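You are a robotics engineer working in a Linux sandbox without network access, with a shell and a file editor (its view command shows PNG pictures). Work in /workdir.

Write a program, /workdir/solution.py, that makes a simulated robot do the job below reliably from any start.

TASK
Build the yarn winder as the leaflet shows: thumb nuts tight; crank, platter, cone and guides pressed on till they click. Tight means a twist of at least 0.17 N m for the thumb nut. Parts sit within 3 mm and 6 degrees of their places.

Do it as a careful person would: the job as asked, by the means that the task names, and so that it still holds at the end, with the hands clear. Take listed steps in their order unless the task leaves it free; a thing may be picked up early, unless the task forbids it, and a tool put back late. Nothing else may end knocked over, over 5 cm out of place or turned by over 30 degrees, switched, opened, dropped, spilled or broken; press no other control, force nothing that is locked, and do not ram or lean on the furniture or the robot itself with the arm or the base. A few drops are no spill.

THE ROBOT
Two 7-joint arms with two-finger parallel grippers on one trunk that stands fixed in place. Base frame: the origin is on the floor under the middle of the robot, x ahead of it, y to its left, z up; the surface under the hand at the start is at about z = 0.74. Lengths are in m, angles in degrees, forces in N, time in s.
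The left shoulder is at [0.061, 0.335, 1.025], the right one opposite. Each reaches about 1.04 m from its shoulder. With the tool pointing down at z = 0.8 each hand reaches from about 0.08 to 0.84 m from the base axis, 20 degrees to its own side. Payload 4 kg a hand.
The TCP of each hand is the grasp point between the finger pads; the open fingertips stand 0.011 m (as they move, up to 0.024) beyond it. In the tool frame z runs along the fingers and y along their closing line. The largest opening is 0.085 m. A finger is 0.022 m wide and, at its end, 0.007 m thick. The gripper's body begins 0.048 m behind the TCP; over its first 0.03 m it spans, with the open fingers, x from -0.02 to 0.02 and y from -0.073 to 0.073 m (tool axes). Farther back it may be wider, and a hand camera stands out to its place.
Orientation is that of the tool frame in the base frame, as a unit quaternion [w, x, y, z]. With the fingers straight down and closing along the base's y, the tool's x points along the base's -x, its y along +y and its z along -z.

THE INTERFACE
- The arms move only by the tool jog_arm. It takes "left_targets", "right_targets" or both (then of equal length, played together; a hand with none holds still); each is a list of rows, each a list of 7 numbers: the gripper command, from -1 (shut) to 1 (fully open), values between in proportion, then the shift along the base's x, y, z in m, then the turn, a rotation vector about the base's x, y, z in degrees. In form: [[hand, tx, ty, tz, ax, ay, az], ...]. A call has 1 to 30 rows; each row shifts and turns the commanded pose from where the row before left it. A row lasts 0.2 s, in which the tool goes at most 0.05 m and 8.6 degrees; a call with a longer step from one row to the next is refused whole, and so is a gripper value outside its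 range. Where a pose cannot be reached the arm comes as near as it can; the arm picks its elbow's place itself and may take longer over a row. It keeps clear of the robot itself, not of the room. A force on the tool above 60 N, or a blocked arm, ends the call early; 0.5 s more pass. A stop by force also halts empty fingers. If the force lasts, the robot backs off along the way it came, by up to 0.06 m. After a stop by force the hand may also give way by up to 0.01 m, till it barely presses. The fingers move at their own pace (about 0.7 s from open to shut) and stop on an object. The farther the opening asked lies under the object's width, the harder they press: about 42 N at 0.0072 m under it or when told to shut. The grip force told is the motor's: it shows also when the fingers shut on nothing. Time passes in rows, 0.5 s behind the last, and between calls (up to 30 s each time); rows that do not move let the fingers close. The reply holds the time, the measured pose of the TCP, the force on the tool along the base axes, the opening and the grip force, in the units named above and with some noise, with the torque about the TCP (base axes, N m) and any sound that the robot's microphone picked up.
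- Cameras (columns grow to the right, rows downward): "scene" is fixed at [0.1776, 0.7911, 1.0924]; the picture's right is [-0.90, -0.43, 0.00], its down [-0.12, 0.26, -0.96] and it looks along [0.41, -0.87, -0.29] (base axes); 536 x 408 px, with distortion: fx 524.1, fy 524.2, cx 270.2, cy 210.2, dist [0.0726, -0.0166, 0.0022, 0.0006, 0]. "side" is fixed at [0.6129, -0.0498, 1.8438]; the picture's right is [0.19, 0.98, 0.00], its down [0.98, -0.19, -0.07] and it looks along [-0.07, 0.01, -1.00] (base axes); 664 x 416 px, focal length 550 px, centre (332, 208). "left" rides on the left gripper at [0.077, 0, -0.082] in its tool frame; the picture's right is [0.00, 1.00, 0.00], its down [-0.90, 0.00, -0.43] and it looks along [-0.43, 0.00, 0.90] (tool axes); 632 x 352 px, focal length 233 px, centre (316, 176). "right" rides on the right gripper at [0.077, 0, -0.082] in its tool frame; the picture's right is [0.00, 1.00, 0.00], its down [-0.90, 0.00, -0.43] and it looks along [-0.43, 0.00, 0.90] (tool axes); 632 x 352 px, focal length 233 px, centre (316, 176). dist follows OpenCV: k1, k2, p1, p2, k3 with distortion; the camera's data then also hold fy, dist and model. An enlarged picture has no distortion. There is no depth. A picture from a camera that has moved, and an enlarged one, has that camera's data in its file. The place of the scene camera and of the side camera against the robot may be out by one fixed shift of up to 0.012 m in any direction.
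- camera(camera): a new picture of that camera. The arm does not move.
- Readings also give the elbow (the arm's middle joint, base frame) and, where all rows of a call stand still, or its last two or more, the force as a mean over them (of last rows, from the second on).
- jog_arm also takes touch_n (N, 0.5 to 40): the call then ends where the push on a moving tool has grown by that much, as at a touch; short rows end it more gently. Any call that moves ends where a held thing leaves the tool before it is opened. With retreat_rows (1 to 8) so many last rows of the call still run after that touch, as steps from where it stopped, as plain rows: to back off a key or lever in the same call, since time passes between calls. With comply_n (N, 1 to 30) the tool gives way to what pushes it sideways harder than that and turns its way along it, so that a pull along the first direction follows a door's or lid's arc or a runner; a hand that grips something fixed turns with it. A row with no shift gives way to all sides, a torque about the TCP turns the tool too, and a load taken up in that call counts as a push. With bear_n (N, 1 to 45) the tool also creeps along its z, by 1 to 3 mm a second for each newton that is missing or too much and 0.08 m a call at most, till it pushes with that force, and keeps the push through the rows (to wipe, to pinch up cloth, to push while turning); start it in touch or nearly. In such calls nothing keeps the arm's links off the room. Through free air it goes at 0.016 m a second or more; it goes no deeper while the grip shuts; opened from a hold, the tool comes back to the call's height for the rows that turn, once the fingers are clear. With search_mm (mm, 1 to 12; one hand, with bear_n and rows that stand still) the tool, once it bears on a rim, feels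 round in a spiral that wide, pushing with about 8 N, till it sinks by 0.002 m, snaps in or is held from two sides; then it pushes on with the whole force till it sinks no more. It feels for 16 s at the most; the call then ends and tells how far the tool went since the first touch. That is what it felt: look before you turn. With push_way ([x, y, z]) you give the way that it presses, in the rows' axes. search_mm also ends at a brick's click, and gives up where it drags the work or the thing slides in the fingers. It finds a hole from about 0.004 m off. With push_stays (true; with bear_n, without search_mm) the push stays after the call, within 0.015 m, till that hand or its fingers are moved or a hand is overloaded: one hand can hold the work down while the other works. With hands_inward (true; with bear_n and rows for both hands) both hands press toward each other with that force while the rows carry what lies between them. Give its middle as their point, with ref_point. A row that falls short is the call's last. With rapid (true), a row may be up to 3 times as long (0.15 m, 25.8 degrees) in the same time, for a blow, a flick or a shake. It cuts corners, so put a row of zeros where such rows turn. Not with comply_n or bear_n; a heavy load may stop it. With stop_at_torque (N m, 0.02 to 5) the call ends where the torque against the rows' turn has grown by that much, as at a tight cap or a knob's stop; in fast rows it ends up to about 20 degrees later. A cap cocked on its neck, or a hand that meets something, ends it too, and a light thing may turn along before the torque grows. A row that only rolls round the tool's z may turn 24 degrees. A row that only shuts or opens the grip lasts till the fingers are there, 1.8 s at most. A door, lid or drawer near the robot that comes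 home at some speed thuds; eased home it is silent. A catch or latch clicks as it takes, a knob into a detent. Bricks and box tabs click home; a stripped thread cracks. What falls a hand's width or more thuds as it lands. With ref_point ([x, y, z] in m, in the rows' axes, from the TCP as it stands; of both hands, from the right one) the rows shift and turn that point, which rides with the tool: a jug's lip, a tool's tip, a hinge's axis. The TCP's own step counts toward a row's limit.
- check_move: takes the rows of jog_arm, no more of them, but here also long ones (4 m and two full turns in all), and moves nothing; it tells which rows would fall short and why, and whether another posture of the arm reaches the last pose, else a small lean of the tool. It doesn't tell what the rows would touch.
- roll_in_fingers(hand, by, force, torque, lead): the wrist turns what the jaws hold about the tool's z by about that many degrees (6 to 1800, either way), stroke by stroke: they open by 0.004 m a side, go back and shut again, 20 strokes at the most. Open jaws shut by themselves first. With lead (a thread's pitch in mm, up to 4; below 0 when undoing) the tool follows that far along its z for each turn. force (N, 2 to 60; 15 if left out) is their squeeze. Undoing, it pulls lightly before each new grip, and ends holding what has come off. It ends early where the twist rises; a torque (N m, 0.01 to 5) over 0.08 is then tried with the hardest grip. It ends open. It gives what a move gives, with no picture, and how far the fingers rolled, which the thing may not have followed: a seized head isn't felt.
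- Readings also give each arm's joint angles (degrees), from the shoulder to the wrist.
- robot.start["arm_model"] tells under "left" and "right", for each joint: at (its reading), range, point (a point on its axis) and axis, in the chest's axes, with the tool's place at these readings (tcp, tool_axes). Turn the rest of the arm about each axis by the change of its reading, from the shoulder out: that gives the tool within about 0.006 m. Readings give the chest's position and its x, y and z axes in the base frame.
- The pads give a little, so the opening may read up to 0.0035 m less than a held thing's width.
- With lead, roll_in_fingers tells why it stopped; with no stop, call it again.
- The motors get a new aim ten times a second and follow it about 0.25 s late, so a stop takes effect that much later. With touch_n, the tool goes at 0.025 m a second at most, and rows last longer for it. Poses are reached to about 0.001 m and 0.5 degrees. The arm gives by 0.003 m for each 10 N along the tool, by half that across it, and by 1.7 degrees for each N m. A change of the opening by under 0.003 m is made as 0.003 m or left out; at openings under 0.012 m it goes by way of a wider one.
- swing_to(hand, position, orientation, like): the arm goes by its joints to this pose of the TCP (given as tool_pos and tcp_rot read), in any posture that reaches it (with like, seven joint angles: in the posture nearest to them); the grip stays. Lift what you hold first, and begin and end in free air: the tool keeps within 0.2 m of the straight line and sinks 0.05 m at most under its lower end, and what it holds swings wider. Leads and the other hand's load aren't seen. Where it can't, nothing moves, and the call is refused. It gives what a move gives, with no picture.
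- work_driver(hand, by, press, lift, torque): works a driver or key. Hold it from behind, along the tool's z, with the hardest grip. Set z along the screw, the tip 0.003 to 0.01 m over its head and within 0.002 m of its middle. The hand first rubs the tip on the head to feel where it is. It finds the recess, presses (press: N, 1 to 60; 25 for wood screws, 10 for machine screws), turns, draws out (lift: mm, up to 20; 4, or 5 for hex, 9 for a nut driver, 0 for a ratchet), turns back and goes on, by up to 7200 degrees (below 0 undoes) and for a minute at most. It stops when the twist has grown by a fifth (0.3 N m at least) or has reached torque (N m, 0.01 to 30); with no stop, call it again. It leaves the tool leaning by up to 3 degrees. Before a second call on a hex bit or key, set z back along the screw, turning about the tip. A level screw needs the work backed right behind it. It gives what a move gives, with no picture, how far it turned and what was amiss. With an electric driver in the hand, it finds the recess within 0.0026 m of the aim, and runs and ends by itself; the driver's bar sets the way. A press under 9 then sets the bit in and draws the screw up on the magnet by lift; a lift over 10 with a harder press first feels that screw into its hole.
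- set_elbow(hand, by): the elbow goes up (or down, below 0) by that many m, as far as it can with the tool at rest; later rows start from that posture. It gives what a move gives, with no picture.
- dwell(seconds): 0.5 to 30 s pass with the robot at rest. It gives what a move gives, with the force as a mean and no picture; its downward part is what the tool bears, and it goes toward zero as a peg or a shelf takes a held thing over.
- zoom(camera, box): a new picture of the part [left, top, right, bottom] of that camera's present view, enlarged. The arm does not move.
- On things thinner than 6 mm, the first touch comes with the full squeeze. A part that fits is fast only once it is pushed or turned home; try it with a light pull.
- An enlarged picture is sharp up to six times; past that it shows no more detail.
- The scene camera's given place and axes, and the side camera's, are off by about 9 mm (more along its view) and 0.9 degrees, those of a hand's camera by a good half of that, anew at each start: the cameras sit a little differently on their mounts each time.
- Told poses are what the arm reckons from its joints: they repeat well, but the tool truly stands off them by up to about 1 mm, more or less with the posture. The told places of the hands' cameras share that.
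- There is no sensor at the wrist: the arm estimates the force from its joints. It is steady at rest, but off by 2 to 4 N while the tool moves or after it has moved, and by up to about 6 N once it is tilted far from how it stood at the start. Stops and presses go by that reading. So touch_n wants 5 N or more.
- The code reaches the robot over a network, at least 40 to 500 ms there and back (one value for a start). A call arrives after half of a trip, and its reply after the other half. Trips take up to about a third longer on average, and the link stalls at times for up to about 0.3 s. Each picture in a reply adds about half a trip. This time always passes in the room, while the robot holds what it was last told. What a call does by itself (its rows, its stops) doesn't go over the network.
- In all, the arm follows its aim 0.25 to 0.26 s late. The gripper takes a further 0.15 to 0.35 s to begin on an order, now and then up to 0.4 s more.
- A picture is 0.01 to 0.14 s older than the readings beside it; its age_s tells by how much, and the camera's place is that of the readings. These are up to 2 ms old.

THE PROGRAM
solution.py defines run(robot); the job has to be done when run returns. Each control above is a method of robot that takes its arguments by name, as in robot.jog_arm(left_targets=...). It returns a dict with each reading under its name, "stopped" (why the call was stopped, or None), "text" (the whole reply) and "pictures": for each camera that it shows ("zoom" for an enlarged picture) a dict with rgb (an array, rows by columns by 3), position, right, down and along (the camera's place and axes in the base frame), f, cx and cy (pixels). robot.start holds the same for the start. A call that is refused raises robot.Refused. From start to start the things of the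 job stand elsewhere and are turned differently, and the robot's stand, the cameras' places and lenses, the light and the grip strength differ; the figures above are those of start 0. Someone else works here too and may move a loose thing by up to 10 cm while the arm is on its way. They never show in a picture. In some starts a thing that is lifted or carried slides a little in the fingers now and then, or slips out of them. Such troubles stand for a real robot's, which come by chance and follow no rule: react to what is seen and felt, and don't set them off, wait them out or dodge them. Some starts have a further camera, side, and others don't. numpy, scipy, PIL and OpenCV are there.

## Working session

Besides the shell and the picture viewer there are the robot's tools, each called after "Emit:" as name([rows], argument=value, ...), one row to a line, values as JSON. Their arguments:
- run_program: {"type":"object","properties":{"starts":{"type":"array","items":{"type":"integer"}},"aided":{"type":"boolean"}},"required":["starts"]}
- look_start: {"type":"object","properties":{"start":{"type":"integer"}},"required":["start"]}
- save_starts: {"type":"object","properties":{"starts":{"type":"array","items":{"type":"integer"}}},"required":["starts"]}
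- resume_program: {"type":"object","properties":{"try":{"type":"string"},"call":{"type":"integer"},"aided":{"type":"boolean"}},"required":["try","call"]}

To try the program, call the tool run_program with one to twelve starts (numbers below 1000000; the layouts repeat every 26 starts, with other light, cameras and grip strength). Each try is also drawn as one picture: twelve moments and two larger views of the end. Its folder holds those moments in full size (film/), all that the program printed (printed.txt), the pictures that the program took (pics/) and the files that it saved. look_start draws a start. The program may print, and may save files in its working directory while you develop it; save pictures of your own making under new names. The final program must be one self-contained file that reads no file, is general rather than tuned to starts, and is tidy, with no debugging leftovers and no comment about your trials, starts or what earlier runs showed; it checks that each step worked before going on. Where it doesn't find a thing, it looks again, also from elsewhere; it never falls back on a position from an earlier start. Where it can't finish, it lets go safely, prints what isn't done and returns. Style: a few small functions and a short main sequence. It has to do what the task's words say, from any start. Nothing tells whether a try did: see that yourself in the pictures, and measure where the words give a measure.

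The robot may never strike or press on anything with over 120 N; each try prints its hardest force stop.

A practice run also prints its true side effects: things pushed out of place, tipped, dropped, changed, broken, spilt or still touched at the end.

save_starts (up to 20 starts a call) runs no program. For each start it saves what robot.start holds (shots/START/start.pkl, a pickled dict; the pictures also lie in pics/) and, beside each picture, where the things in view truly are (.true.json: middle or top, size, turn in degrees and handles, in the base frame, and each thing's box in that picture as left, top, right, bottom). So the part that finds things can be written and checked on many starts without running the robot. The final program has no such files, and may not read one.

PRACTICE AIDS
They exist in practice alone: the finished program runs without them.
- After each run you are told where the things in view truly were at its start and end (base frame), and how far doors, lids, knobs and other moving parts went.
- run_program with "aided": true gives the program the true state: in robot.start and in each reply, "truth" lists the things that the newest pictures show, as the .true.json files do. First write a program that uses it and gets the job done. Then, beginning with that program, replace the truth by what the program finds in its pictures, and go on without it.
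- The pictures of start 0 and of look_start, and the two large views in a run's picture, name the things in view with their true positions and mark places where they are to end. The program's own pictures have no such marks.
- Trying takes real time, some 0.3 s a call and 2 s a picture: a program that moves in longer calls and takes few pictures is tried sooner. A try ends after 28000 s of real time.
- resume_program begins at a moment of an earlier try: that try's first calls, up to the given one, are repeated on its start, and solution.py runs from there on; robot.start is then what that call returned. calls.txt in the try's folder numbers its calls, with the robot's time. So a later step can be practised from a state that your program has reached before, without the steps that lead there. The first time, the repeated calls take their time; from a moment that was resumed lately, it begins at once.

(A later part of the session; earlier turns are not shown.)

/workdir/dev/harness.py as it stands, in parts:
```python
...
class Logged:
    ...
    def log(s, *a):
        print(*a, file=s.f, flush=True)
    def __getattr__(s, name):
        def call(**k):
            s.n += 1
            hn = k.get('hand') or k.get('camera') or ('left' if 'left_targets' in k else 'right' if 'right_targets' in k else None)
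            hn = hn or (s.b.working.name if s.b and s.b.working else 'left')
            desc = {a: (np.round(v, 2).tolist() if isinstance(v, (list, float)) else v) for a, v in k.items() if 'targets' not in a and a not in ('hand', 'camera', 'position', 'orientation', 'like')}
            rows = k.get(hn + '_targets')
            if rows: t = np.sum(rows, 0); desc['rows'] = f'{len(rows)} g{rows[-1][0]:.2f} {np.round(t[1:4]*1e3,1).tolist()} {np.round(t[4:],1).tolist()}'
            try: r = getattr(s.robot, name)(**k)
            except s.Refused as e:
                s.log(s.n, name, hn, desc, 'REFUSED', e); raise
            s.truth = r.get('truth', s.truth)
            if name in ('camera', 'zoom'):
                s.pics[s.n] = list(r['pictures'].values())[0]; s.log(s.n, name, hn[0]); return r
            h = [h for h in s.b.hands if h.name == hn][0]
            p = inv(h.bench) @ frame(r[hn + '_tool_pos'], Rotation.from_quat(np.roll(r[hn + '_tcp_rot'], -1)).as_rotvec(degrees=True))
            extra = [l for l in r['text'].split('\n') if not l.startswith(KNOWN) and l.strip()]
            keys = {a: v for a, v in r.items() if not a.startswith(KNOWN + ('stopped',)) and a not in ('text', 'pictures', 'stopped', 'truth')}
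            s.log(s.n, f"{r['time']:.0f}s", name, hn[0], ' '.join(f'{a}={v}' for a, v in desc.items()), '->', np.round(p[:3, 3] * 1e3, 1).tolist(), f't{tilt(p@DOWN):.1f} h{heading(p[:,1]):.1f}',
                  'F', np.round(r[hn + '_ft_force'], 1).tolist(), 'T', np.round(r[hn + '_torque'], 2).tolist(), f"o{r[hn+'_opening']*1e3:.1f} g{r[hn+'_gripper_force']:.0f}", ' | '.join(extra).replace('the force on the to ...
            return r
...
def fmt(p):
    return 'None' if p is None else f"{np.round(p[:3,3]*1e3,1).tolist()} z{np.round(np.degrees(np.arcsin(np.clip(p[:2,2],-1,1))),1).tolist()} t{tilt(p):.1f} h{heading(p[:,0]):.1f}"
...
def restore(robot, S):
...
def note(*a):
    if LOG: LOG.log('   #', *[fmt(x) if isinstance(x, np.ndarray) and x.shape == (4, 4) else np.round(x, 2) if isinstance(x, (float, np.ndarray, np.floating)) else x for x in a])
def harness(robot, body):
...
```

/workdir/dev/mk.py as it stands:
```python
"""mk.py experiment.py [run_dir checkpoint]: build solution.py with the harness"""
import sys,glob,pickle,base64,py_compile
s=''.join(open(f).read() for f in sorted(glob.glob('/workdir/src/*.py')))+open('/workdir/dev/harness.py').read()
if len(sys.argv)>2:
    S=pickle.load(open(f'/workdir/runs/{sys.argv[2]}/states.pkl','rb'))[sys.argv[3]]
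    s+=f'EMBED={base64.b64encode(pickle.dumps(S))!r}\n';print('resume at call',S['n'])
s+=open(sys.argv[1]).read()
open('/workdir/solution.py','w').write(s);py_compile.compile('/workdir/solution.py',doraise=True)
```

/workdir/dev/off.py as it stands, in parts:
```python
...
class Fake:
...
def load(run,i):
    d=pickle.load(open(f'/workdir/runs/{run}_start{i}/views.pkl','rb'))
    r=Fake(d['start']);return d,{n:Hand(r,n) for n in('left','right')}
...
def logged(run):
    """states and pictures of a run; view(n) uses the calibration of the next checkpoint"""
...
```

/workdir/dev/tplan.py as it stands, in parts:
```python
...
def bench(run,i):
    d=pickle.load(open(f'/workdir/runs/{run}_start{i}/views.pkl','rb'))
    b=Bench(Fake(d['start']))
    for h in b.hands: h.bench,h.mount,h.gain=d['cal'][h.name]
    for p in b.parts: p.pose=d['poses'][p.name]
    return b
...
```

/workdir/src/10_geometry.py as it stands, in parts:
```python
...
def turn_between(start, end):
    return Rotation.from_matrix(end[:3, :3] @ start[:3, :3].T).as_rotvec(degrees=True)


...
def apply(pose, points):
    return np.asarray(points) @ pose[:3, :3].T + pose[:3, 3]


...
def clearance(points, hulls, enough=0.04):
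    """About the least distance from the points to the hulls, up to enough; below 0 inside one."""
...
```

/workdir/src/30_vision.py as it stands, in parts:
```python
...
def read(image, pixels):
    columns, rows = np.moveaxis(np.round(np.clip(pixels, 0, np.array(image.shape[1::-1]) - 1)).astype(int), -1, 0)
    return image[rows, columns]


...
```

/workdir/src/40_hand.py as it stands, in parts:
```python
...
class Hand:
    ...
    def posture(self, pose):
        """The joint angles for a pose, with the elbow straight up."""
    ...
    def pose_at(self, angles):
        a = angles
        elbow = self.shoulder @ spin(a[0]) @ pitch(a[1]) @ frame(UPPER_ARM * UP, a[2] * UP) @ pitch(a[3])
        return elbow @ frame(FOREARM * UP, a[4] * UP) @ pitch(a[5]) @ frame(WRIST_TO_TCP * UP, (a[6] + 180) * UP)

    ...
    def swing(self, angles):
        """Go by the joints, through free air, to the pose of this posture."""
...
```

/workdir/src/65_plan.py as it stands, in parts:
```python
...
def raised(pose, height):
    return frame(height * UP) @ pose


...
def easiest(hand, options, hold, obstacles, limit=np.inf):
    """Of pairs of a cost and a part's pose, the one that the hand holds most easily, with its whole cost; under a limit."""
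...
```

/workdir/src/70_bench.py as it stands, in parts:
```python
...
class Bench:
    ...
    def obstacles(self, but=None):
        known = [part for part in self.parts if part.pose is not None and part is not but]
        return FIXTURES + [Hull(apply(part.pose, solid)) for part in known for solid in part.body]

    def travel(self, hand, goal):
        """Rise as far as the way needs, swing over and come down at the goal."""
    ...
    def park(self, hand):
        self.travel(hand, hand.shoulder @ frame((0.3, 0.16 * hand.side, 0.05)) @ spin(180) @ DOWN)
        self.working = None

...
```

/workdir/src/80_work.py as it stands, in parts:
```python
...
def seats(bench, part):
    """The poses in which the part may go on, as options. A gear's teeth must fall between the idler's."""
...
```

```bash
cd /workdir; cut -c1-220 runs/015_start2/log.txt | grep -v "^[0-9]* camera" | grep -v dwell | awk '/placed idler/{f=1} f' | grep -v "# [a-z]* *[a-z]* *\(nut\|guide\|cone\|plate\|platter\|crank\) " | cut -c1-200 | head -120
```

```text
== checkpoint placed idler gear 66
   # plan small gear direct left 14 [-0.0, 0.0, 49.7] z[0.0, 0.0] t180.0 h180.0 0.0
67 159s swing_to l  -> [-102.2, 248.6, 83.9] t0.2 h-90.7 F [0.2, -1.7, -0.4] T [0.32, -0.01, 0.04] o85.3 g0  
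68 160s jog_arm l rows=1 g1.00 [0.0, 0.0, 0.0] [0.0, 0.0, 0.0] -> [-102.0, 248.4, 83.5] t0.1 h-90.7 F [0.2, -1.8, -0.1] T [0.34, -0.03, 0.02] o85.3 g0  
   # confirm [-101.9, 248.1, -15.8] z[0.0, 0.0] t0.0 h179.2
69 zoom l
   # follow small gear [-102.2, 248.2, -17.0] z[0.0, -0.0] t0.0 h179.0 0.96
70 162s jog_arm l rows=2 g-0.36 [0.0, 0.0, 0.0] [0.0, 0.0, 0.0] -> [-102.0, 248.4, 83.6] t0.0 h-90.7 F [0.2, -1.8, 0.1] T [0.34, -0.04, 0.0] o27.6 g0  
71 163s jog_arm l rows=2 g-0.36 [-0.2, 0.1, -21.2] [0.0, 0.0, -0.2] -> [-102.3, 248.4, 63.0] t0.0 h-90.7 F [0.5, 0.2, 1.8] T [0.07, 0.03, 0.07] o27.6 g0  
72 166s jog_arm l touch_n=8 rows=10 g-0.36 [-0.0, 0.0, -30.0] [0.0, 0.0, 0.0] -> [-103.0, 248.8, 32.1] t0.1 h-90.7 F [-1.1, 0.3, 0.8] T [-0.05, -0.15, 0.09] o27.6 g0  
73 167s jog_arm l rows=2 g-1.00 [0.0, 0.0, 0.0] [0.0, 0.0, 0.0] -> [-102.2, 248.3, 32.7] t0.0 h-91.1 F [-0.7, 0.9, 0.0] T [-0.19, -0.21, 0.0] o14.0 g39  
74 169s jog_arm l rows=6 g-1.00 [-0.0, 0.1, 49.9] [-0.0, -0.0, -0.1] -> [-101.8, 248.6, 83.0] t0.0 h-91.1 F [-1.0, -0.2, -1.8] T [-0.02, -0.19, -0.03] o14.0 g38  
75 zoom l
   # gauge [0.0, 0.1, 49.6] z[0.0, 0.0] t180.0 h179.9
   # follow small gear [-0.5, -0.1, 49.0] z[0.2, -0.0] t179.8 h180.0 0.92
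76 171s jog_arm l rows=2 g-1.00 [0.4, 0.3, 30.3] [0.0, 0.0, 0.0] -> [-102.0, 248.4, 113.2] t0.1 h-91.1 F [-0.1, 0.6, -1.5] T [-0.11, 0.05, -0.05] o14.0 g39  
77 173s swing_to l  -> [-22.3, 117.1, 114.3] t0.2 h-110.7 F [-0.4, -0.8, -1.4] T [0.11, -0.03, 0.06] o0.0 g31 stopped (left hand): the held thing left the tool; the commanded pose is now the measured 
   # SETBACK the left arm was stopped: stopped (left hand): the held thing left the tool; the commanded pose is now the measured one
78 174s jog_arm l rows=4 g-1.00 [0.0, 0.0, 50.0] [0.0, 0.0, 0.0] -> [-22.3, 121.8, 164.0] t0.1 h-110.2 F [-1.1, 0.3, -1.4] T [0.02, -0.29, 0.04] o0.0 g31  
79 176s jog_arm l rows=2 g1.00 [0.0, 0.0, 0.0] [0.0, 0.0, 0.0] -> [-21.9, 121.8, 164.7] t0.1 h-110.2 F [-0.4, 0.8, -1.4] T [-0.06, -0.14, 0.03] o85.3 g0  
== checkpoint setback small gear 0 79
80 178s swing_to l  -> [-101.2, 146.3, 243.5] t12.2 h-138.0 F [0.5, 0.1, -0.2] T [-0.03, 0.0, 0.05] o85.3 g0  
83 184s swing_to l  -> [-98.7, 329.0, 244.1] t12.3 h-47.4 F [0.6, -0.3, 0.5] T [-0.05, 0.08, 0.07] o85.3 g0  
86 190s swing_to l  -> [-93.0, 395.7, 243.6] t12.2 h-106.5 F [-0.5, 0.6, 0.3] T [-0.01, -0.15, 0.08] o85.3 g0  
89 193s swing_to l  -> [-53.4, 206.2, 244.3] t12.0 h-110.7 F [0.1, 1.1, 0.0] T [-0.23, 0.02, -0.04] o85.3 g0  
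90 196s swing_to l  -> [-93.3, 14.6, 244.2] t12.0 h-115.1 F [0.5, 0.3, 0.0] T [-0.09, 0.11, 0.03] o85.3 g0  
93 199s swing_to l  -> [-116.2, 230.9, 277.6] t5.9 h-102.3 F [-0.7, -0.8, 0.4] T [0.15, -0.13, 0.08] o85.3 g0  
94 201s swing_to l  -> [-229.1, 380.1, 308.9] t0.1 h-89.8 F [1.2, -0.3, 0.2] T [0.13, 0.11, 0.01] o85.3 g0  
95 204s swing_to r  -> [-101.2, -423.6, 278.9] t6.1 h-54.4 F [1.4, -1.6, 0.7] T [0.24, 0.18, 0.06] o85.3 g0  
96 206s swing_to r  -> [-98.4, -162.6, 242.8] t12.0 h-19.0 F [-0.1, -1.2, 1.0] T [0.22, -0.27, 0.17] o85.3 g0  
99 212s swing_to r  -> [-95.8, -346.7, 242.9] t12.0 h-106.4 F [1.0, 0.7, 0.4] T [0.06, 0.1, 0.08] o85.3 g0  
102 217s swing_to r  -> [-99.6, -413.2, 243.1] t11.8 h-48.1 F [0.5, -0.3, 1.1] T [0.11, -0.08, 0.17] o85.3 g0  
105 222s swing_to r  -> [-85.6, -25.0, 243.2] t12.0 h-46.9 F [0.8, -0.6, 0.1] T [0.19, -0.02, 0.01] o85.3 g0  
   # small gear [-39.6, 177.7, 6.2] z[-6.9, 68.8] t110.0 h-48.4
   # large gear [-15.1, -203.7, -16.8] z[0.0, -0.0] t0.0 h4.4
   # plan small gear stopover left 14 [-18.8, 0.0, 27.9] z[70.0, 0.0] t70.0 h0.0 2.43
108 249s swing_to r  -> [-54.7, -377.7, 287.6] t6.0 h-68.2 F [0.8, 0.6, 0.4] T [0.02, 0.06, -0.04] o85.3 g0  
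109 252s swing_to r  -> [-228.7, -599.8, 308.6] t0.3 h-89.8 F [0.8, -1.6, 0.4] T [0.36, 0.01, -0.01] o85.3 g0  
110 254s swing_to l  -> [-115.8, 326.7, 184.2] t6.5 h-127.8 F [-1.7, 0.3, 0.3] T [0.04, -0.2, 0.12] o85.3 g0  
111 256s swing_to l  -> [-58.7, 207.8, 62.5] t12.2 h-168.2 F [-0.5, 1.6, -0.2] T [-0.23, 0.04, 0.01] o85.3 g0  
112 257s jog_arm l rows=1 g1.00 [0.0, 0.0, 0.0] [0.0, 0.0, 0.0] -> [-58.5, 207.9, 62.7] t12.2 h-168.2 F [-0.5, 1.1, -0.4] T [-0.21, 0.03, 0.03] o85.3 g0  
   # confirm [-39.6, 177.7, 6.2] z[-6.9, 68.8] t110.0 h-48.4
113 zoom l
   # follow small gear [-40.1, 176.9, 5.9] z[-6.8, 70.2] t108.5 h-45.2 1.0
114 259s jog_arm l rows=2 g-0.36 [0.0, 0.0, 0.0] [0.0, 0.0, 0.0] -> [-58.5, 207.9, 62.8] t12.2 h-168.2 F [-0.4, 1.1, -0.5] T [-0.19, 0.03, 0.04] o26.7 g0  
115 260s jog_arm l rows=2 g-0.36 [3.4, -1.1, -19.1] [1.5, -0.4, 0.1] -> [-55.5, 206.3, 43.7] t13.2 h-168.5 F [-0.3, 0.9, -0.5] T [-0.11, 0.03, -0.01] o26.7 g0  
116 263s jog_arm l touch_n=8 rows=11 g-0.36 [6.5, 1.9, -29.2] [0.0, 0.0, 0.0] -> [-48.4, 209.2, 13.9] t13.2 h-168.5 F [0.7, 0.2, 1.1] T [0.01, 0.13, 0.09] o26.7 g0  
117 265s jog_arm l rows=2 g-1.00 [0.0, 0.0, 0.0] [0.0, 0.0, 0.0] -> [-48.4, 209.1, 13.8] t13.2 h-168.5 F [0.7, 0.2, 1.2] T [0.01, 0.14, 0.07] o14.0 g39  
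118 267s jog_arm l rows=6 g-1.00 [0.2, 0.8, 49.4] [0.2, -0.0, -0.1] -> [-48.4, 209.4, 63.6] t13.2 h-168.5 F [-1.0, 1.2, -1.7] T [-0.15, -0.29, -0.1] o14.0 g39  
119 zoom l
   # gauge [33.4, 0.1, 7.3] z[-69.8, 0.1] t69.8 h0.1
   # follow small gear [33.0, 0.2, 8.3] z[-70.4, -0.2] t70.4 h-2.7 0.98
120 274s swing_to l  -> [-34.3, 233.4, 62.2] t5.5 h-30.0 F [-0.9, -0.2, -0.6] T [-0.05, -0.14, 0.04] o14.0 g38  
121 276s jog_arm l rows=5 g-1.00 [0.0, 0.0, -25.0] [-0.0, -0.0, 0.0] -> [-34.8, 234.0, 37.5] t5.5 h-30.0 F [0.1, -0.4, -0.2] T [0.15, 0.02, 0.03] o14.0 g39  
122 278s jog_arm l rows=4 g-1.00 [0.0, 0.0, -8.0] [0.0, 0.0, 0.0] -> [-34.3, 233.3, 29.2] t5.5 h-30.0 F [-0.2, -0.3, 0.9] T [0.11, -0.11, 0.08] o14.0 g39  
123 280s jog_arm l touch_n=8 rows=11 g-1.00 [0.0, 0.0, -15.0] [0.0, 0.0, 0.0] -> [-34.0, 232.8, 15.6] t5.3 h-30.1 F [-0.9, 0.4, 3.7] T [-0.03, -0.04, 0.08] o14.0 g39  
   # short -1.73
124 282s jog_arm l rows=2 g-0.36 [0.0, 0.0, 0.0] [0.0, 0.0, 0.0] -> [-34.1, 233.9, 13.5] t5.6 h-30.0 F [-0.8, 0.5, -0.4] T [-0.12, -0.14, -0.01] o26.5 g0  
125 284s jog_arm l rows=4 g-0.36 [1.9, 5.0, 48.9] [0.1, -0.0, 0.0] -> [-32.4, 238.6, 62.8] t5.6 h-30.0 F [-0.9, 0.1, -1.0] T [-0.05, 0.0, -0.08] o26.5 g0  
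126 285s jog_arm l rows=2 g1.00 [0.0, 0.0, 0.0] [0.0, 0.0, 0.0] -> [-32.3, 238.7, 63.0] t5.6 h-30.0 F [-0.9, 0.1, -1.0] T [-0.05, 0.0, -0.07] o85.3 g0  
   # confirm [-17.6, 260.4, 4.3] z[-29.0, -57.0] t104.4 h61.1
127 zoom l
   # follow small gear [-13.0, 258.0, 5.3] z[-30.7, -53.1] t108.3 h17.2 1.0
   # plan small gear stopover left 14 [-20.7, 0.0, 27.2] z[70.0, 0.0] t70.0 h0.0 4.81
128 288s swing_to l  -> [-14.5, 222.8, 64.5] t14.4 h-27.6 F [-1.2, 1.6, -1.1] T [-0.16, -0.11, 0.01] o85.3 g0  
129 289s jog_arm l rows=1 g1.00 [0.0, 0.0, 0.0] [0.0, 0.0, 0.0] -> [-14.7, 223.1, 64.1] t14.4 h-27.7 F [-1.1, 1.6, -1.6] T [-0.16, -0.09, 0.01] o85.3 g0  
   # confirm [-13.0, 258.0, 5.3] z[-30.7, -53.1] t108.3 h98.1
130 zoom l
   # follow small gear [-12.9, 257.9, 5.4] z[-30.8, -53.1] t108.3 h98.0 1.0
131 292s jog_arm l rows=2 g-0.36 [0.0, 0.0, 0.0] [0.0, 0.0, 0.0] -> [-14.6, 223.1, 64.2] t14.4 h-27.7 F [-1.1, 1.5, -1.6] T [-0.15, -0.08, 0.0] o27.6 g0  
132 293s jog_arm l rows=2 g-0.36 [-4.5, 1.9, -19.3] [-0.1, -0.0, -0.0] -> [-19.2, 225.2, 44.6] t14.4 h-27.7 F [0.1, 0.7, -0.7] T [0.05, 0.09, 0.03] o27.6 g0  
133 296s jog_arm l touch_n=8 rows=11 g-0.36 [-6.8, 2.9, -29.1] [0.0, 0.0, 0.0] -> [-26.1, 227.9, 16.0] t14.4 h-27.7 F [0.3, 0.1, 0.0] T [0.08, 0.04, 0.03] o27.6 g0  
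134 297s jog_arm l rows=2 g-1.00 [0.0, 0.0, 0.0] [0.0, 0.0, 0.0] -> [-26.0, 227.9, 16.3] t14.4 h-27.7 F [0.2, -0.2, 0.2] T [0.14, 0.06, 0.0] o14.0 g39  
135 299s jog_arm l rows=7 g-1.00 [-0.3, -0.0, 50.5] [0.2, 0.0, 0.0] -> [-24.8, 227.9, 67.4] t14.3 h-27.6 F [0.4, 0.7, -2.2] T [-0.02, 0.11, 0.01] o0.0 g32 stopped in row 7 (left hand): the held thing 
   # SETBACK the left arm was stopped: stopped in row 7 (left hand): the held thing left the tool; the commanded pose is now the measured one
136 300s jog_arm l rows=4 g-1.00 [0.0, 0.0, 50.0] [0.0, 0.0, 0.0] -> [-25.3, 227.8, 117.5] t14.3 h-27.6 F [-0.8, 1.5, -1.7] T [-0.08, -0.18, 0.02] o0.0 g31  
137 302s jog_arm l rows=2 g1.00 [0.0, 0.0, 0.0] [0.0, 0.0, 0.0] -> [-25.2, 227.8, 117.8] t14.4 h-27.7 F [-0.5, 1.4, -1.8] T [-0.04, -0.12, 0.0] o85.3 g0  
== checkpoint setback small gear 1 137
138 305s swing_to l  -> [53.3, 161.1, 244.0] t11.9 h-66.7 F [-0.9, 0.9, -1.2] T [0.01, -0.08, -0.06] o85.3 g0  
141 311s swing_to l  -> [34.5, 336.4, 240.6] t11.9 h20.4 F [0.4, -0.7, -0.3] T [0.08, -0.08, 0.05] o85.3 g0  
144 317s swing_to l  -> [51.7, 415.8, 243.6] t12.1 h-42.9 F [-1.1, -0.9, -0.3] T [0.21, -0.21, 0.09] o85.3 g0  
147 321s swing_to l  -> [51.6, 28.1, 242.2] t11.9 h-40.1 F [-0.4, 0.5, -0.7] T [0.04, 0.0, 0.1] o85.3 g0  
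150 326s swing_to l  -> [-50.4, 261.4, 287.8] t5.8 h-64.9 F [0.1, -0.7, -0.2] T [0.22, -0.04, -0.09] o85.3 g0  
151 330s swing_to l  -> [-229.0, 380.5, 309.4] t0.3 h-90.0 F [1.9, 0.3, -1.5] T [0.09, 0.18, 0.04] o85.3 g0  
152 332s swing_to r  -> [-29.6, -455.2, 292.8] t6.1 h-92.2 F [0.0, 0.3, 0.6] T [0.2, -0.06, 0.11] o85.3 g0  
153 334s swing_to r  -> [58.1, -173.2, 242.6] t11.8 h-94.3 F [0.9, 0.0, -0.9] T [0.2, -0.03, 0.16] o85.3 g0  
156 340s swing_to r  -> [38.9, -354.5, 239.6] t12.0 h179.8 F [1.5, 0.9, -0.2] T [-0.09, 0.12, 0.09] o85.3 g0  
159 346s swing_to r  -> [51.8, -429.1, 243.3] t12.1 h-117.7 F [-0.4, -0.3, 1.9] T [0.06, -0.03, 0.1] o85.3 g0  
162 351s swing_to r  -> [60.2, -38.7, 240.9] t12.2 h-124.0 F [0.9, -0.7, 0.9] T [0.18, -0.19, 0.14] o85.3 g0  
   # small gear [-132.9, 140.1, -1.0] z[55.5, 32.3] t100.7 h-87.2
   # large gear [-15.1, -203.8, -16.7] z[-0.0, -0.0] t0.0 h4.7
   # plan small gear stopover right 14 [21.6, 0.0, 30.9] z[-80.0, 0.0] t80.0 h0.0 4.21
165 384s swing_to r  -> [-96.0, 146.7, 63.5] t11.9 h-59.1 F [1.4, -0.8, -0.4] T [0.3, 0.01, 0.1] o85.3 g0  
166 384s jog_arm r rows=1 g1.00 [0.0, 0.0, 0.0] [0.0, 0.0, 0.0] -> [-95.7, 146.5, 63.4] t11.9 h-59.2 F [1.4, -0.8, -0.5] T [0.3, 0.01, 0.11] o85.3 g0  
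   # confirm [-132.9, 140.1, -1.0] z[55.5, 32.3] t100.7 h-16.8
167 zoom r
   # follow small gear [-131.7, 137.7, -5.0] z[54.2, 35.3] t95.5 h42.2 0.95
168 386s jog_arm r rows=2 g-0.36 [0.0, 0.0, 0.0] [0.0, 0.0, 0.0] -> [-95.6, 146.5, 63.6] t11.9 h-59.2 F [1.4, -0.8, -0.5] T [0.29, 0.0, 0.1] o26.7 g0  
169 388s jog_arm r rows=3 g-0.36 [-11.7, 9.6, -19.5] [-7.7, -11.5, 4.3] -> [-107.2, 155.7, 43.2] t4.4 h-54.5 F [1.2, -0.4, 2.7] T [0.4, 0.07, 0.24] o26.7 g0  
170 390s jog_arm r touch_n=8 rows=10 g-0.36 [2.1, 1.1, -29.9] [0.0, 0.0, 0.0] -> [-105.2, 156.7, 13.6] t4.4 h-54.3 F [-0.1, -1.5, 1.2] T [0.17, -0.1, 0.05] o26.7 g0  
171 392s jog_arm r rows=2 g-1.00 [0.0, 0.0, 0.0] [0.0, 0.0, 0.0] -> [-105.2, 156.7, 13.6] t4.4 h-54.3 F [-0.1, -1.5, 1.2] T [0.24, -0.05, 0.01] o14.0 g38  
172 394s jog_arm r rows=7 g-1.00 [-0.1, -0.3, 50.0] [-0.1, 0.1, 0.2] -> [-105.4, 155.9, 63.7] t4.4 h-54.3 F [-0.3, -0.2, 0.0] T [0.3, 0.02, -0.14] o14.0 g39  
173 zoom r
   # gauge [-33.9, -0.3, 16.1] z[80.2, 0.2] t80.2 h0.3
   # follow small gear [-33.8, 0.3, 15.2] z[79.8, -0.5] t79.8 h28.7 0.95
174 396s jog_arm r rows=3 g-1.00 [-0.2, -0.8, 80.1] [0.0, 0.0, 0.0] -> [-105.4, 155.3, 143.5] t4.4 h-54.3 F [1.7, -0.5, 0.3] T [0.22, 0.21, 0.07] o14.0 g39  
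175 swing_to right {} REFUSED it found no way there; nothing moved
   # SETBACK swing_to was refused: it found no way there; nothing moved
176 397s jog_arm r rows=4 g-1.00 [0.0, -0.6, 49.8] [0.0, 0.0, 0.0] -> [-106.4, 154.1, 155.9] t4.8 h-54.3 F [-0.7, -0.2, 1.1] T [0.21, -0.16, 0.06] o14.0 g39 right hand out of reach, approached as far 
== checkpoint setback small gear 2 176
   # SETBACK the small gear cannot be put down as it is held
177 398s jog_arm r rows=1 g-1.00 [-1.0, -1.2, 12.4] [0.3, -0.3, 0.0] -> [-108.0, 152.4, 168.0] t5.1 h-54.4 F [0.8, 0.2, 0.6] T [0.34, -0.05, -0.06] o14.0 g38  
== checkpoint setback small gear 3 177
   # SETBACK the small gear cannot be put down as it is held
178 399s jog_arm r rows=1 g-1.00 [-1.6, -1.7, 12.1] [0.4, -0.1, -0.1] -> [-108.9, 151.5, 180.6] t5.4 h-54.3 F [1.1, 0.2, 0.1] T [0.16, -0.04, -0.18] o14.0 g38  
== checkpoint setback small gear 4 178
== checkpoint end 178
```

```bash
cd /workdir; cat > /tmp/t1.py <<'E'
exec(open('/workdir/dev/off.py').read())
st=pickle.load(open('/workdir/shots/0/start.pkl','rb'))
for n in ('left','right'):
    m=st['arm_model'][n]
    js=m['joints'] if 'joints' in m else m
    print(n,[ (j['range']) for j in js] if isinstance(js,list) else js)
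S,P,view=logged('015_start1')
b=restore(Fake(None),S['setback winding cone 0']);h=b.hands[1]
print(h['joint angles'],h.posture(h.pose)*h.signs)
part=h.load
c,goal=easiest(h,seats(b,part),h.hold,b.obstacles());t=raised(goal@h.hold.pose,0.051);print(c,fmt(t),h.posture(t))
def call(control,**k): print(control,np.round(k.get('like',0),1))
h.call=call
b.travel(h,t)
E
python3 /tmp/t1.py; grep -h "out of reach" runs/015_*/log.txt | cut -c150-500 | head -3
```

```text
left {'at': [7.57, 33.34, -29.75, 72.98, 16.2, 77.8, 143.44], 'range': [[-175.0, 175.0], [-126.0, 126.0], [-175.0, 175.0], [2.0, 145.0], [-175.0, 175.0], [-117.0, 117.0], [-175.0, 175.0]], 'point': [[0.06, 0.33, -0.1284], [0.0607, 0.3353, 0.0], [0.1762, 0.3264, 0.1758], [0.2874, 0.3061, 0.3533], [0.4476, 0.1794, 0.3109], [0.5306, 0.1175, 0.2884], [0.5304, 0.1175, 0.121]], 'axis': [[0.0, 0.0, -1.0], [0.1317, 0.9913, 0.0], [0.5448, -0.0724, 0.8355], [0.5253, 0.8061, -0.2727], [0.7845, -0.5828, -0.2117], [0.5964, 0.8027, 0.0], [-0.0004, 0.0003, -1.0]], 'slides': [False, False, False, False, False, False, False], 'tcp': [0.5304, 0.1175, -0.0211], 'tool_axes': [[-1.0, 0.0009, 0.0004], [0.0009, 1.0, 0.0003], [-0.0004, 0.0003, -1.0]]}
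right {'at': [34.98, 20.89, 62.72, 82.85, -18.51, 87.3, -152.97], 'range': [[-175.0, 175.0], [-126.0, 126.0], [-175.0, 175.0], [2.0, 145.0], [-175.0, 175.0], [-117.0, 117.0], [-175.0, 175.0]], 'point': [[0.06, -0.33, -0.1284], [0.0631, -0.3344, 0.0], [0.1282, -0.2966, 0.1966], [0.1923, -0.2482, 0.3911], [0.3805, -0.3373, 0.3795], [0.4749, -0.3851, 0.3746], [0.4751, -0.385, 0.2072]], 'axis': [[0.0, 0.0, 1.0], [-0.5734, 0.8193, 0.0], [-0.2922, -0.2044, -0.9343], [0.4175, 0.8516, -0.3169], [-0.8901, 0.4535, 0.0459], [0.4539, 0.891, 0.0002], [-0.0011, 0.0004, 1.0]], 'slides': [False, False, False, False, False, False, False], 'tcp': [0.4753, -0.3851, 0.0651], 'tool_axes': [[-1.0, -0.0006, -0.0011], [-0.0006, 1.0, -0.0004], [0.0011, -0.0004, -1.0]]}
[11.8, 71.1, 3.0, 1.9, 7.2, 113.0, -122.4] [  11.9078   71.1308   -0.        2.2012   10.2661  112.8434 -122.7049]
0.7944393319223308 [-13.3, 50.2, 184.9] z[44.6, -43.6] t100.4 h138.6 [ 59.3001  60.461    0.      75.4573 -72.808   91.9878 -43.0566]
swing_to [ 35.6  65.8   1.5  38.7  40.  102.5 -39.7]
swing_to [59.3 60.5 -0.  75.5 72.8 92.  43.1]
o32.8 g38 right hand out of reach, approached as far as the arm can: row 3 (row 3: joint 4 at its end (1 is at the shoulder); short by 0.012 m and 0.0 degrees) ['right hand out of reach, approached as far as the arm can']
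 o32.8 g38 right hand out of reach, approached as far as the arm can: row 2 (row 2: joint 4 at its end (1 is at the shoulder); short by 0.013 m and 0.0 degrees) ['right hand out of reach, approached as far as the arm can']
4.0 g39 right hand out of reach, approached as far as the arm can: row 2 (row 2: joint 4 at its end (1 is at the shoulder); short by 0.013 m and 0.0 degrees) ['right hand out of reach, approached as far as the arm can']
```

```bash
cd /workdir; cat >> /tmp/t1.py <<'E'
a0=np.array(h['joint angles'])*h.signs;a1=np.array([35.6,65.8,1.5,38.7,40.,102.5,-39.7])*h.signs
for a in np.linspace(a0,a1,9): print(np.round(a),fmt(h.bench@h.pose_at(a)))
print(h['joint angles'],b.hands[0]['joint angles'],b.hands[0]['tool_pos'])
E
python3 /tmp/t1.py | tail -10; grep -h -B3 REFUSED runs/01[0-4]*/log.txt | cut -c1-200 | head -40
```

```text
[ 12.  71.  -3.   2.  -7. 113. 122.] [721.3, -243.6, 950.2] z[-4.2, -10.4] t168.7 h-114.2
[ 15.  70.  -3.   6. -11. 112. 112.] [710.5, -231.9, 939.8] z[-5.5, -14.9] t164.1 h-101.5
[ 18.  70.  -3.  11. -15. 110. 102.] [699.2, -221.2, 931.1] z[-6.2, -19.6] t159.4 h-87.9
[ 21.  69.  -2.  16. -20. 109.  91.] [687.6, -211.4, 924.3] z[-6.3, -24.4] t154.6 h-73.5
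[ 24.  68.  -2.  20. -24. 108.  81.] [676.1, -202.2, 919.3] z[-5.9, -29.4] t149.9 h-58.4
[ 27.  68.  -2.  25. -28. 106.  71.] [665.1, -193.5, 916.1] z[-4.8, -34.5] t145.1 h-43.1
[ 30.  67.  -2.  30. -32. 105.  60.] [654.6, -184.9, 914.7] z[-3.0, -39.6] t140.3 h-28.3
[ 33.  66.  -2.  34. -36. 104.  50.] [644.9, -176.2, 914.9] z[-0.6, -44.4] t135.6 h-14.4
[ 36.  66.  -2.  39. -40. 102.  40.] [636.0, -166.8, 916.5] z[2.5, -49.0] t130.9 h-1.7
[11.8, 71.1, 3.0, 1.9, 7.2, 113.0, -122.4] [-26.3, 4.1, 2.3, 96.9, -0.2, 78.9, 28.4] [0.3596, 0.4905, 1.0751]
182 zoom r
   # gauge [-10.8, 21.6, 15.9] z[80.2, 0.0] t99.8 h-90.0 [-9.0, 21.8, 14.4] z[81.7, -0.5] t98.3 h-90.5 0.96
183 706s jog_arm r rows=3 g-1.00 [-0.1, -0.0, 79.6] [0.1, -0.0, -0.1] -> [-54.2, -378.5, 136.9] t9.7 h-54.4 F [-0.1, 1.9, 0.0] T [-0.23, 0.03, -0.06] o66.7 g47  
184 swing_to right {} REFUSED it found no way there; nothing moved
--
267 zoom l
   # gauge [35.4, -0.9, 82.5] z[-30.1, -0.6] t149.9 h179.5 [36.0, 0.6, 84.0] z[-30.5, -0.7] t149.5 h-179.6 0.87
268 875s jog_arm l rows=4 g-1.00 [-0.3, 0.7, 100.0] [0.1, 0.2, -0.1] -> [55.7, -178.5, 159.4] t61.6 h-81.2 F [1.9, -2.6, 1.5] T [0.27, 0.3, 0.11] o31.6 g47  
269 swing_to left {} REFUSED it found no way there; nothing moved
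```

```bash
cd /workdir; cat > dev/e5.py <<'E'
def body(b):
    h=b.hands[1];l=b.hands[0];b.park(l);b.working=h
    def sw(a):
        try: h.swing(np.array(a,float)*h.signs);note('OK',a,'->',h['joint angles']);return True
        except Setback as s: note('REFUSED',a,'from',h['joint angles']);return False
    A=[12,55,0,45,10,92,-122];T=[35.6,65.8,0,38.7,40,102.5,-39.7]
    for s in ([12,66,0,15,10,108,-122],[12,62,0,25,10,102,-122],[12,55,0,45,10,92,-122],[12,66,0,15,10,108,-40]):
        sw(A);sw(s)
        for t in (T,[35.6,65.8,0,38.7,40,102.5,-122],[35.6,58,0,45,40,95,-39.7],[24,67,0,25,24,105,-81],[17]+s[1:]):
            if sw(t): break
def run(robot): harness(robot,body)
E
python3 dev/mk.py dev/e5.py
```

```text
(no output)
```

Emit:
run_program(starts=[1])

```text
start 1: the program ran to its end; ended at 66 s after 14 calls; force stops 0; side effects: none; picture: runs/016_start1/film.png
truly, at the start (base frame, m): large gear middle [0.498, -0.298, 0.775], turned 48.0 degrees; idler gear middle [0.725, 0.109, 0.76], turned 112.0 degrees; small gear middle [0.507, 0.109, 0.775], turned -102.0 degrees; gear plate middle [0.723, -0.098, 0.765], turned -90.0 degrees; thumb nut middle [0.603, 0.174, 0.757], turned 166.0 degrees; yarn guide middle [0.683, 0.285, 0.803], turned -90.0 degrees; thumb nut middle [0.644, -0.42, 0.757], turned -155.0 degrees; yarn guide middle [0.683, -0.465, 0.803], turned -90.0 degrees; crank middle [0.562, -0.389, 0.761], turned -174.0 degrees; platter middle [0.458, 0.008, 0.759], turned 156.0 degrees; winding cone middle [0.715, -0.27, 0.768], turned 67.0 degrees; winder base middle [0.588, -0.09, 0.779], turned -90.0 degrees; yarn winder board middle [0.623, -0.09, 0.753], turned -90.0 degrees
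truly, at the end (base frame, m): large gear middle [0.498, -0.298, 0.775], turned 48.0 degrees; idler gear middle [0.725, 0.109, 0.76], turned 112.0 degrees; small gear middle [0.507, 0.109, 0.775], turned -102.0 degrees; gear plate middle [0.723, -0.098, 0.765], turned -90.0 degrees; thumb nut middle [0.603, 0.174, 0.757], turned 166.0 degrees; yarn guide middle [0.683, 0.285, 0.803], turned -90.0 degrees; thumb nut middle [0.644, -0.42, 0.757], turned -155.0 degrees; yarn guide middle [0.683, -0.465, 0.803], turned -90.0 degrees; crank middle [0.562, -0.389, 0.761], turned -174.0 degrees; platter middle [0.458, 0.008, 0.759], turned 156.0 degrees; winding cone middle [0.715, -0.27, 0.768], turned 67.0 degrees; winder base middle [0.588, -0.09, 0.779], turned -90.0 degrees; yarn winder board middle [0.623, -0.09, 0.753], turned -90.0 degrees; yarn winder leaflet middle [0.87, -0.09, 0.873], turned -90.0 degrees
```

```bash
cd /workdir; grep '#' runs/016_start1/log.txt
```

```text
   # OK [12, 55, 0, 45, 10, 92, -122] -> [12.4, 55.2, 1.3, 44.4, 9.2, 92.4, -121.2]
   # OK [12, 66, 0, 15, 10, 108, -122] -> [12.3, 65.7, 2.6, 15.6, 7.8, 107.6, -121.4]
   # OK [35.6, 65.8, 0, 38.7, 40, 102.5, -39.7] -> [35.9, 65.8, 1.3, 38.4, 39.1, 102.3, -39.2]
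   # OK [12, 55, 0, 45, 10, 92, -122] -> [12.5, 54.8, 1.7, 45.2, 8.7, 91.8, -121.2]
   # OK [12, 62, 0, 25, 10, 102, -122] -> [12.5, 61.9, 2.8, 25.0, 7.8, 102.0, -121.3]
   # OK [35.6, 65.8, 0, 38.7, 40, 102.5, -39.7] -> [36.3, 65.5, 2.4, 39.1, 38.1, 101.7, -39.1]
   # OK [12, 55, 0, 45, 10, 92, -122] -> [12.5, 54.9, 2.2, 44.9, 8.0, 92.0, -121.0]
   # OK [12, 55, 0, 45, 10, 92, -122] -> [12.5, 54.9, 2.2, 44.9, 8.1, 92.0, -120.9]
   # OK [35.6, 65.8, 0, 38.7, 40, 102.5, -39.7] -> [35.9, 65.6, 1.2, 38.8, 39.0, 102.1, -39.5]
   # OK [12, 55, 0, 45, 10, 92, -122] -> [12.9, 54.7, 2.8, 45.3, 8.0, 91.7, -120.8]
   # OK [12, 66, 0, 15, 10, 108, -40] -> [11.5, 66.4, -3.6, 14.2, 13.2, 108.6, -40.5]
   # OK [35.6, 65.8, 0, 38.7, 40, 102.5, -39.7] -> [36.4, 65.8, 3.2, 38.3, 37.4, 102.0, -38.5]
```

```bash
cd /workdir; sed -i "s/s.log(s.n, name, hn, desc, 'REFUSED', e); raise/s.log(s.n, name, hn, desc, 'REFUSED', e, np.round(k.get('like', 0), 1).tolist(), [h['joint angles'] for h in s.b.hands]); raise/" dev/harness.py
cat > dev/e5.py <<'E'
def body(b):
    h=b.hands[1];h.call('dwell',seconds=0.5);h.aim=h.bench@h.pose
    note(h['joint angles'])
    def sw(a):
        try: h.swing(np.array(a,float)*h.signs);note('OK',a,'->',h['joint angles']);return True
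        except Setback as s: note('REFUSED',a,'from',h['joint angles']);return False
    s=list(h['joint angles'])
    for t in ([35.6,65.8,0,38.7,40,102.5,-39.7],[35.6,65.8,0,38.7,40,102.5,-122],[35.6,55,0,45,40,95,-39.7],[24,67,0,25,24,105,-81],[17]+s[1:],[12,55,0,45,10,92,-122],[35.6,65.8,0,38.7,40,102.5,-39.7],[59.3,60.5,0,75.5,72.8,92,43.1]):
        if sw(t): sw(s)
def run(robot): harness(robot,body)
E
python3 dev/mk.py dev/e5.py 015_start1 "setback winding cone 0"; grep -n "swing_to\|^30[6-9]" runs/015_start1/calls.txt | tail -8 | cut -c1-400
```

```text
resume at call 310
269:269 911.8 s swing_to
278:278 930.5 s swing_to
287:287 946.1 s swing_to
299:299 980.8 s swing_to
306:306 992.0 s jog_arm
307:307 992.3 s zoom
308:308 994.5 s jog_arm
309:309 996.2 s jog_arm
```

Emit:
resume_program(try="015_start1", call=308)

```text
start 1: the program ran to its end; ended at 1016 s after 13 calls; force stops 0; side effects: yw cone is still touched; picture: runs/017_start1/film.png
truly, at the start (base frame, m): large gear middle [0.498, -0.298, 0.775], turned 48.0 degrees; idler gear middle [0.725, 0.109, 0.76], turned 112.0 degrees; small gear middle [0.507, 0.109, 0.775], turned -102.0 degrees; gear plate middle [0.723, -0.098, 0.765], turned -90.0 degrees; thumb nut middle [0.603, 0.174, 0.757], turned 166.0 degrees; yarn guide middle [0.683, 0.285, 0.803], turned -90.0 degrees; thumb nut middle [0.644, -0.42, 0.757], turned -155.0 degrees; yarn guide middle [0.683, -0.465, 0.803], turned -90.0 degrees; crank middle [0.562, -0.389, 0.761], turned -174.0 degrees; platter middle [0.458, 0.008, 0.759], turned 156.0 degrees; winding cone middle [0.715, -0.27, 0.768], turned 67.0 degrees; winder base middle [0.588, -0.09, 0.779], turned -90.0 degrees; yarn winder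 board middle [0.623, -0.09, 0.753], turned -90.0 degrees
truly, at the end (base frame, m): large gear middle [0.588, -0.15, 0.793], turned 60.0 degrees; idler gear middle [0.588, -0.093, 0.778], turned 90.0 degrees; small gear middle [0.588, -0.053, 0.793], turned -121.0 degrees; gear plate middle [0.587, -0.109, 0.792], turned -90.0 degrees; thumb nut middle [0.588, -0.012, 0.802], turned 109.0 degrees; yarn guide middle [0.683, 0.285, 0.803], turned -90.0 degrees; thumb nut middle [0.588, -0.204, 0.802], turned -123.0 degrees; yarn guide middle [0.683, -0.465, 0.803], turned -90.0 degrees; crank middle [0.567, -0.156, 0.831], turned -166.0 degrees; platter middle [0.588, -0.053, 0.825], turned 134.0 degrees; winding cone middle [0.709, -0.269, 0.907], turned 150.0 degrees; yarn winder leaflet middle [0.87, -0.09, 0.873], turned -90.0 degrees; yarn winder board middle [0.623, -0.09, 0.753], turned -90.0 degrees; winder base middle [0.588, -0.09, 0.779], turned -90.0 degrees
```

```bash
cd /workdir; cut -c1-220 runs/017_start1/log.txt
```

```text
311 996s dwell r seconds=0.5 -> [133.5, -151.6, 157.8] t11.5 h155.9 F [1.0, 1.2, 0.4] T [-0.13, 0.15, 0.02] o32.8 g38  
   # [12.0, 67.1, 2.1, 15.8, 7.7, 103.3, -124.0]
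312 swing_to right {} REFUSED it found no way there; nothing moved [35.6, 65.8, 0.0, 38.7, 40.0, 102.5, -39.7] [[-26.3, 4.1, 2.3, 96.9, -0.2, 78.9, 28.4], [12.0, 67.1, 2.1, 15.8, 7.7, 103.3, -124.0]]
   # REFUSED [35.6, 65.8, 0, 38.7, 40, 102.5, -39.7] from [12.0, 67.1, 2.1, 15.8, 7.7, 103.3, -124.0]
313 999s swing_to r  -> [45.3, -67.7, 146.1] t47.8 h-175.8 F [-0.4, 3.4, -0.5] T [-0.27, -0.19, -0.01] o32.8 g37  
   # OK [35.6, 65.8, 0, 38.7, 40, 102.5, -122] -> [35.9, 65.8, 1.8, 38.4, 38.6, 102.3, -121.1]
314 1002s swing_to r  -> [134.2, -153.0, 158.8] t11.3 h155.8 F [-2.0, 1.2, 1.0] T [0.11, -0.39, -0.15] o32.8 g38  
   # OK [12.0, 67.1, 2.1, 15.8, 7.7, 103.3, -124.0] -> [11.5, 67.7, -0.9, 14.3, 10.4, 104.4, -124.2]
315 swing_to right {} REFUSED it found no way there; nothing moved [35.6, 55.0, 0.0, 45.0, 40.0, 95.0, -39.7] [[-26.3, 4.1, 2.3, 96.9, -0.2, 78.9, 28.4], [11.5, 67.7, -0.9, 14.3, 10.4, 104.4, -124.2]]
   # REFUSED [35.6, 55, 0, 45, 40, 95, -39.7] from [11.5, 67.7, -0.9, 14.3, 10.4, 104.4, -124.2]
316 1005s swing_to r  -> [80.6, -100.8, 142.7] t29.1 h-153.3 F [0.0, 2.0, 0.5] T [-0.03, 0.11, 0.06] o32.8 g38  
   # OK [24, 67, 0, 25, 24, 105, -81] -> [24.5, 66.8, 3.1, 25.2, 21.4, 104.6, -80.2]
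317 1009s swing_to r  -> [133.9, -152.9, 159.1] t11.3 h155.8 F [-0.2, 0.9, 0.5] T [0.0, -0.05, 0.13] o32.8 g38  
   # OK [12.0, 67.1, 2.1, 15.8, 7.7, 103.3, -124.0] -> [11.6, 67.4, 0.7, 14.8, 8.8, 104.1, -124.0]
318 1010s swing_to r  -> [123.4, -94.9, 159.6] t11.2 h160.9 F [1.4, 1.3, 1.7] T [-0.17, -0.09, -0.1] o32.8 g38  
   # OK [17, 67.1, 2.1, 15.8, 7.7, 103.3, -124.0] -> [16.7, 66.9, 0.7, 15.8, 8.9, 103.4, -124.1]
319 1011s swing_to r  -> [133.7, -152.8, 158.1] t11.5 h155.9 F [0.1, 1.9, 0.0] T [-0.26, -0.01, 0.02] o32.8 g38  
   # OK [12.0, 67.1, 2.1, 15.8, 7.7, 103.3, -124.0] -> [11.9, 67.0, 1.4, 15.9, 8.6, 103.3, -124.0]
320 1013s swing_to r  -> [61.2, -168.6, 148.8] t15.4 h160.2 F [0.3, 2.2, 1.6] T [-0.28, 0.04, -0.04] o32.8 g38  
   # OK [12, 55, 0, 45, 10, 92, -122] -> [12.1, 54.8, 0.7, 45.2, 9.4, 91.8, -121.7]
321 1016s swing_to r  -> [134.1, -152.9, 158.5] t11.3 h156.0 F [-0.4, 0.9, 1.4] T [0.04, -0.12, -0.06] o32.8 g39  
   # OK [12.0, 67.1, 2.1, 15.8, 7.7, 103.3, -124.0] -> [11.9, 67.3, 2.3, 15.2, 7.5, 103.8, -123.6]
322 swing_to right {} REFUSED it found no way there; nothing moved [35.6, 65.8, 0.0, 38.7, 40.0, 102.5, -39.7] [[-26.3, 4.1, 2.3, 96.9, -0.2, 78.9, 28.4], [11.9, 67.3, 2.3, 15.2, 7.5, 103.8, -123.6]]
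   # REFUSED [35.6, 65.8, 0, 38.7, 40, 102.5, -39.7] from [11.9, 67.3, 2.3, 15.2, 7.5, 103.8, -123.6]
323 swing_to right {} REFUSED it found no way there; nothing moved [59.3, 60.5, 0.0, 75.5, 72.8, 92.0, 43.1] [[-26.3, 4.1, 2.3, 96.9, -0.2, 78.9, 28.4], [11.9, 67.3, 2.3, 15.2, 7.5, 103.8, -123.6]]
   # REFUSED [59.3, 60.5, 0, 75.5, 72.8, 92, 43.1] from [11.9, 67.3, 2.3, 15.2, 7.5, 103.8, -123.6]
== checkpoint end 323
```

```bash
cd /workdir; cat > /tmp/t2.py <<'E'
exec(open('/workdir/dev/off.py').read())
S,P,view=logged('015_start1')
b=restore(Fake(None),S['setback winding cone 0']);h=b.hands[1]
s=np.array([12.0, 67.1, 2.1, 15.8, 7.7, 103.3, -124.0])
for ok,t in ((0,[35.6,65.8,0,38.7,40,102.5,-39.7]),(1,[35.6,65.8,0,38.7,40,102.5,-122]),(0,[35.6,55,0,45,40,95,-39.7]),(1,[24,67,0,25,24,105,-81]),(1,[12,55,0,45,10,92,-122])):
    W=[h.pose_at(a*h.signs) for a in np.linspace(s,t,21)]
    g=[p[2,:3] for p in W];ang=lambda a,b:np.degrees(np.arccos(np.clip(a@b,-1,1)))
    cone=[apply(p@inv(h.hold.pose),h.load.corners) for p in W]
    print(ok,'turn',norm(turn_between(W[0],W[-1])).round(),'g',ang(g[0],g[-1]).round(),'max',max(ang(g[0],x) for x in g).round(),'z',ang(W[0][:3,2],W[-1][:3,2]).round(),'low',[round(c[:,2].min()*1e3) for c in cone[::4]],'clear',min(clearance(c,b.obstacles(),.2) for c in cone).round(3))
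E
python3 /tmp/t2.py; grep -h -A1 -B1 "swing_to.* g[34][0-9] " runs/01[0-5]*/log.txt | grep -v "o0.0" | grep "\->" | awk '{for(i=1;i<=NF;i++) if($i ~ /^t[0-9]/){t=substr($i,2)+0}; if($3=="swing_to"){d=t-p; if(d>20||d<-20)print p,t}; p=t}' | head -30
```

```text
0 turn 113.0 g 48.0 max 48.0 z 38.0 low [122, 111, 105, 104, 108, 112] clear 0.048
1 turn 46.0 g 37.0 max 37.0 z 38.0 low [122, 111, 104, 102, 104, 110] clear 0.046
0 turn 113.0 g 40.0 max 40.0 z 34.0 low [122, 129, 138, 150, 167, 187] clear 0.085
1 turn 57.0 g 22.0 max 22.0 z 18.0 low [122, 118, 113, 110, 108, 108] clear 0.059
1 turn 8.0 g 6.0 max 6.0 z 6.0 low [122, 121, 120, 118, 116, 113] clear 0.07
30.2 57.2
57.2 80.5
81.1 1.3
12.6 42.4
42.4 79.8
79.8 18.5
27.2 70.3
70.3 0.6
2.9 44.7
44.7 91.6
91.6 1
24.7 54.3
54.3 81.2
81.2 0.8
0.1 20.2
10.5 45
45 79.7
79.8 0.9
30.7 2.1
2.1 31.6
31.6 61.5
61.5 0.8
```

```bash
cd /workdir; python3 - <<'E'
import glob,re
for f in sorted(glob.glob('runs/0*/log.txt')):
    prev={}
    for l in open(f):
        m=re.match(r'(\d+) \d+s (\w+) (\w) .*-> \[(.*?)\] t([\d.]+) h([-\d.]+) .* o([\d.]+) g(\d+)',l)
        if 'REFUSED' in l and l[0].isdigit() and '017' not in f: print(f,'REFUSED from',prev.get(l.split()[2][0]))
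        if not m: continue
        n,c,h,p,t,hd,o,g=m.groups();t=float(t);hd=float(hd)
        if c=='swing_to' and float(o)>5 and int(g)>20 and h in prev:
            dt=t-prev[h][1];dh=(hd-prev[h][2]+180)%360-180
            if abs(dt)>30 or abs(dh)>70: print(f,n,h,'o',o,'t',prev[h][1],t,'dh',round(dh),prev[h][0],'|',p)
        prev[h]=(p,t,hd,o)
E
```

```text
runs/010_start5/log.txt 53 l o 20.4 t 13.8 0.3 dh -70 38.8, 459.1, 155.1 | -0.8, -2.7, 154.5
runs/012_start3/log.txt REFUSED from ('-54.2, -378.5, 136.9', 9.7, -54.4, '66.7')
runs/013_start3/log.txt REFUSED from ('55.7, -178.5, 159.4', 61.6, -81.2, '31.6')
runs/014_start3/log.txt 269 r o 32.7 t 12.6 42.4 dh 77 69.2, -177.8, 218.2 | 34.7, -120.4, 172.7
runs/014_start3/log.txt 270 r o 32.7 t 42.4 79.8 dh 64 34.7, -120.4, 172.7 | -17.2, 47.0, 219.1
runs/015_start1/log.txt 256 r o 66.8 t 27.2 70.3 dh 4 -91.9, -183.5, 67.9 | -17.4, -79.5, 137.9
runs/015_start1/log.txt REFUSED from ('133.2, -151.4, 157.4', 11.4, 155.9, '32.8')
runs/015_start1/log.txt REFUSED from ('133.1, -151.4, 182.4', 11.5, 155.9, '32.8')
runs/015_start1/log.txt REFUSED from ('131.5, -153.0, 194.2', 11.1, 155.9, '32.8')
runs/015_start1/log.txt REFUSED from ('130.0, -153.7, 205.0', 10.7, 156.0, '32.8')
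runs/015_start1/log.txt REFUSED from ('128.2, -154.8, 216.8', 10.5, 156.1, '32.8')
runs/015_start10/log.txt 242 r o 23.9 t 2.3 0.8 dh 167 -97.3, -383.5, 63.4 | -28.2, -251.4, 59.4
runs/015_start10/log.txt 260 r o 18.8 t 2.9 44.7 dh -67 -88.6, -237.9, 133.6 | -35.0, -233.4, 82.8
runs/015_start10/log.txt 261 r o 18.8 t 44.7 91.6 dh -84 -35.0, -233.4, 82.8 | 4.9, -10.5, 133.0
runs/015_start2/log.txt 120 l o 14.0 t 13.2 5.5 dh 138 -48.4, 209.4, 63.6 | -34.3, 233.4, 62.2
runs/015_start2/log.txt REFUSED from ('-105.4, 155.3, 143.5', 4.4, -54.3, '14.0')
runs/015_start5/log.txt 359 r o 18.9 t 10.5 45.0 dh -85 -19.4, -334.1, 94.7 | -61.8, -191.1, 76.0
runs/015_start5/log.txt 360 r o 18.9 t 45.0 79.7 dh -68 -61.8, -191.1, 76.0 | -37.5, -91.8, 127.0
runs/017_start1/log.txt 313 r o 32.8 t 11.5 47.8 dh 28 133.5, -151.6, 157.8 | 45.3, -67.7, 146.1
runs/017_start1/log.txt 314 r o 32.8 t 47.8 11.3 dh -28 45.3, -67.7, 146.1 | 134.2, -153.0, 158.8
```

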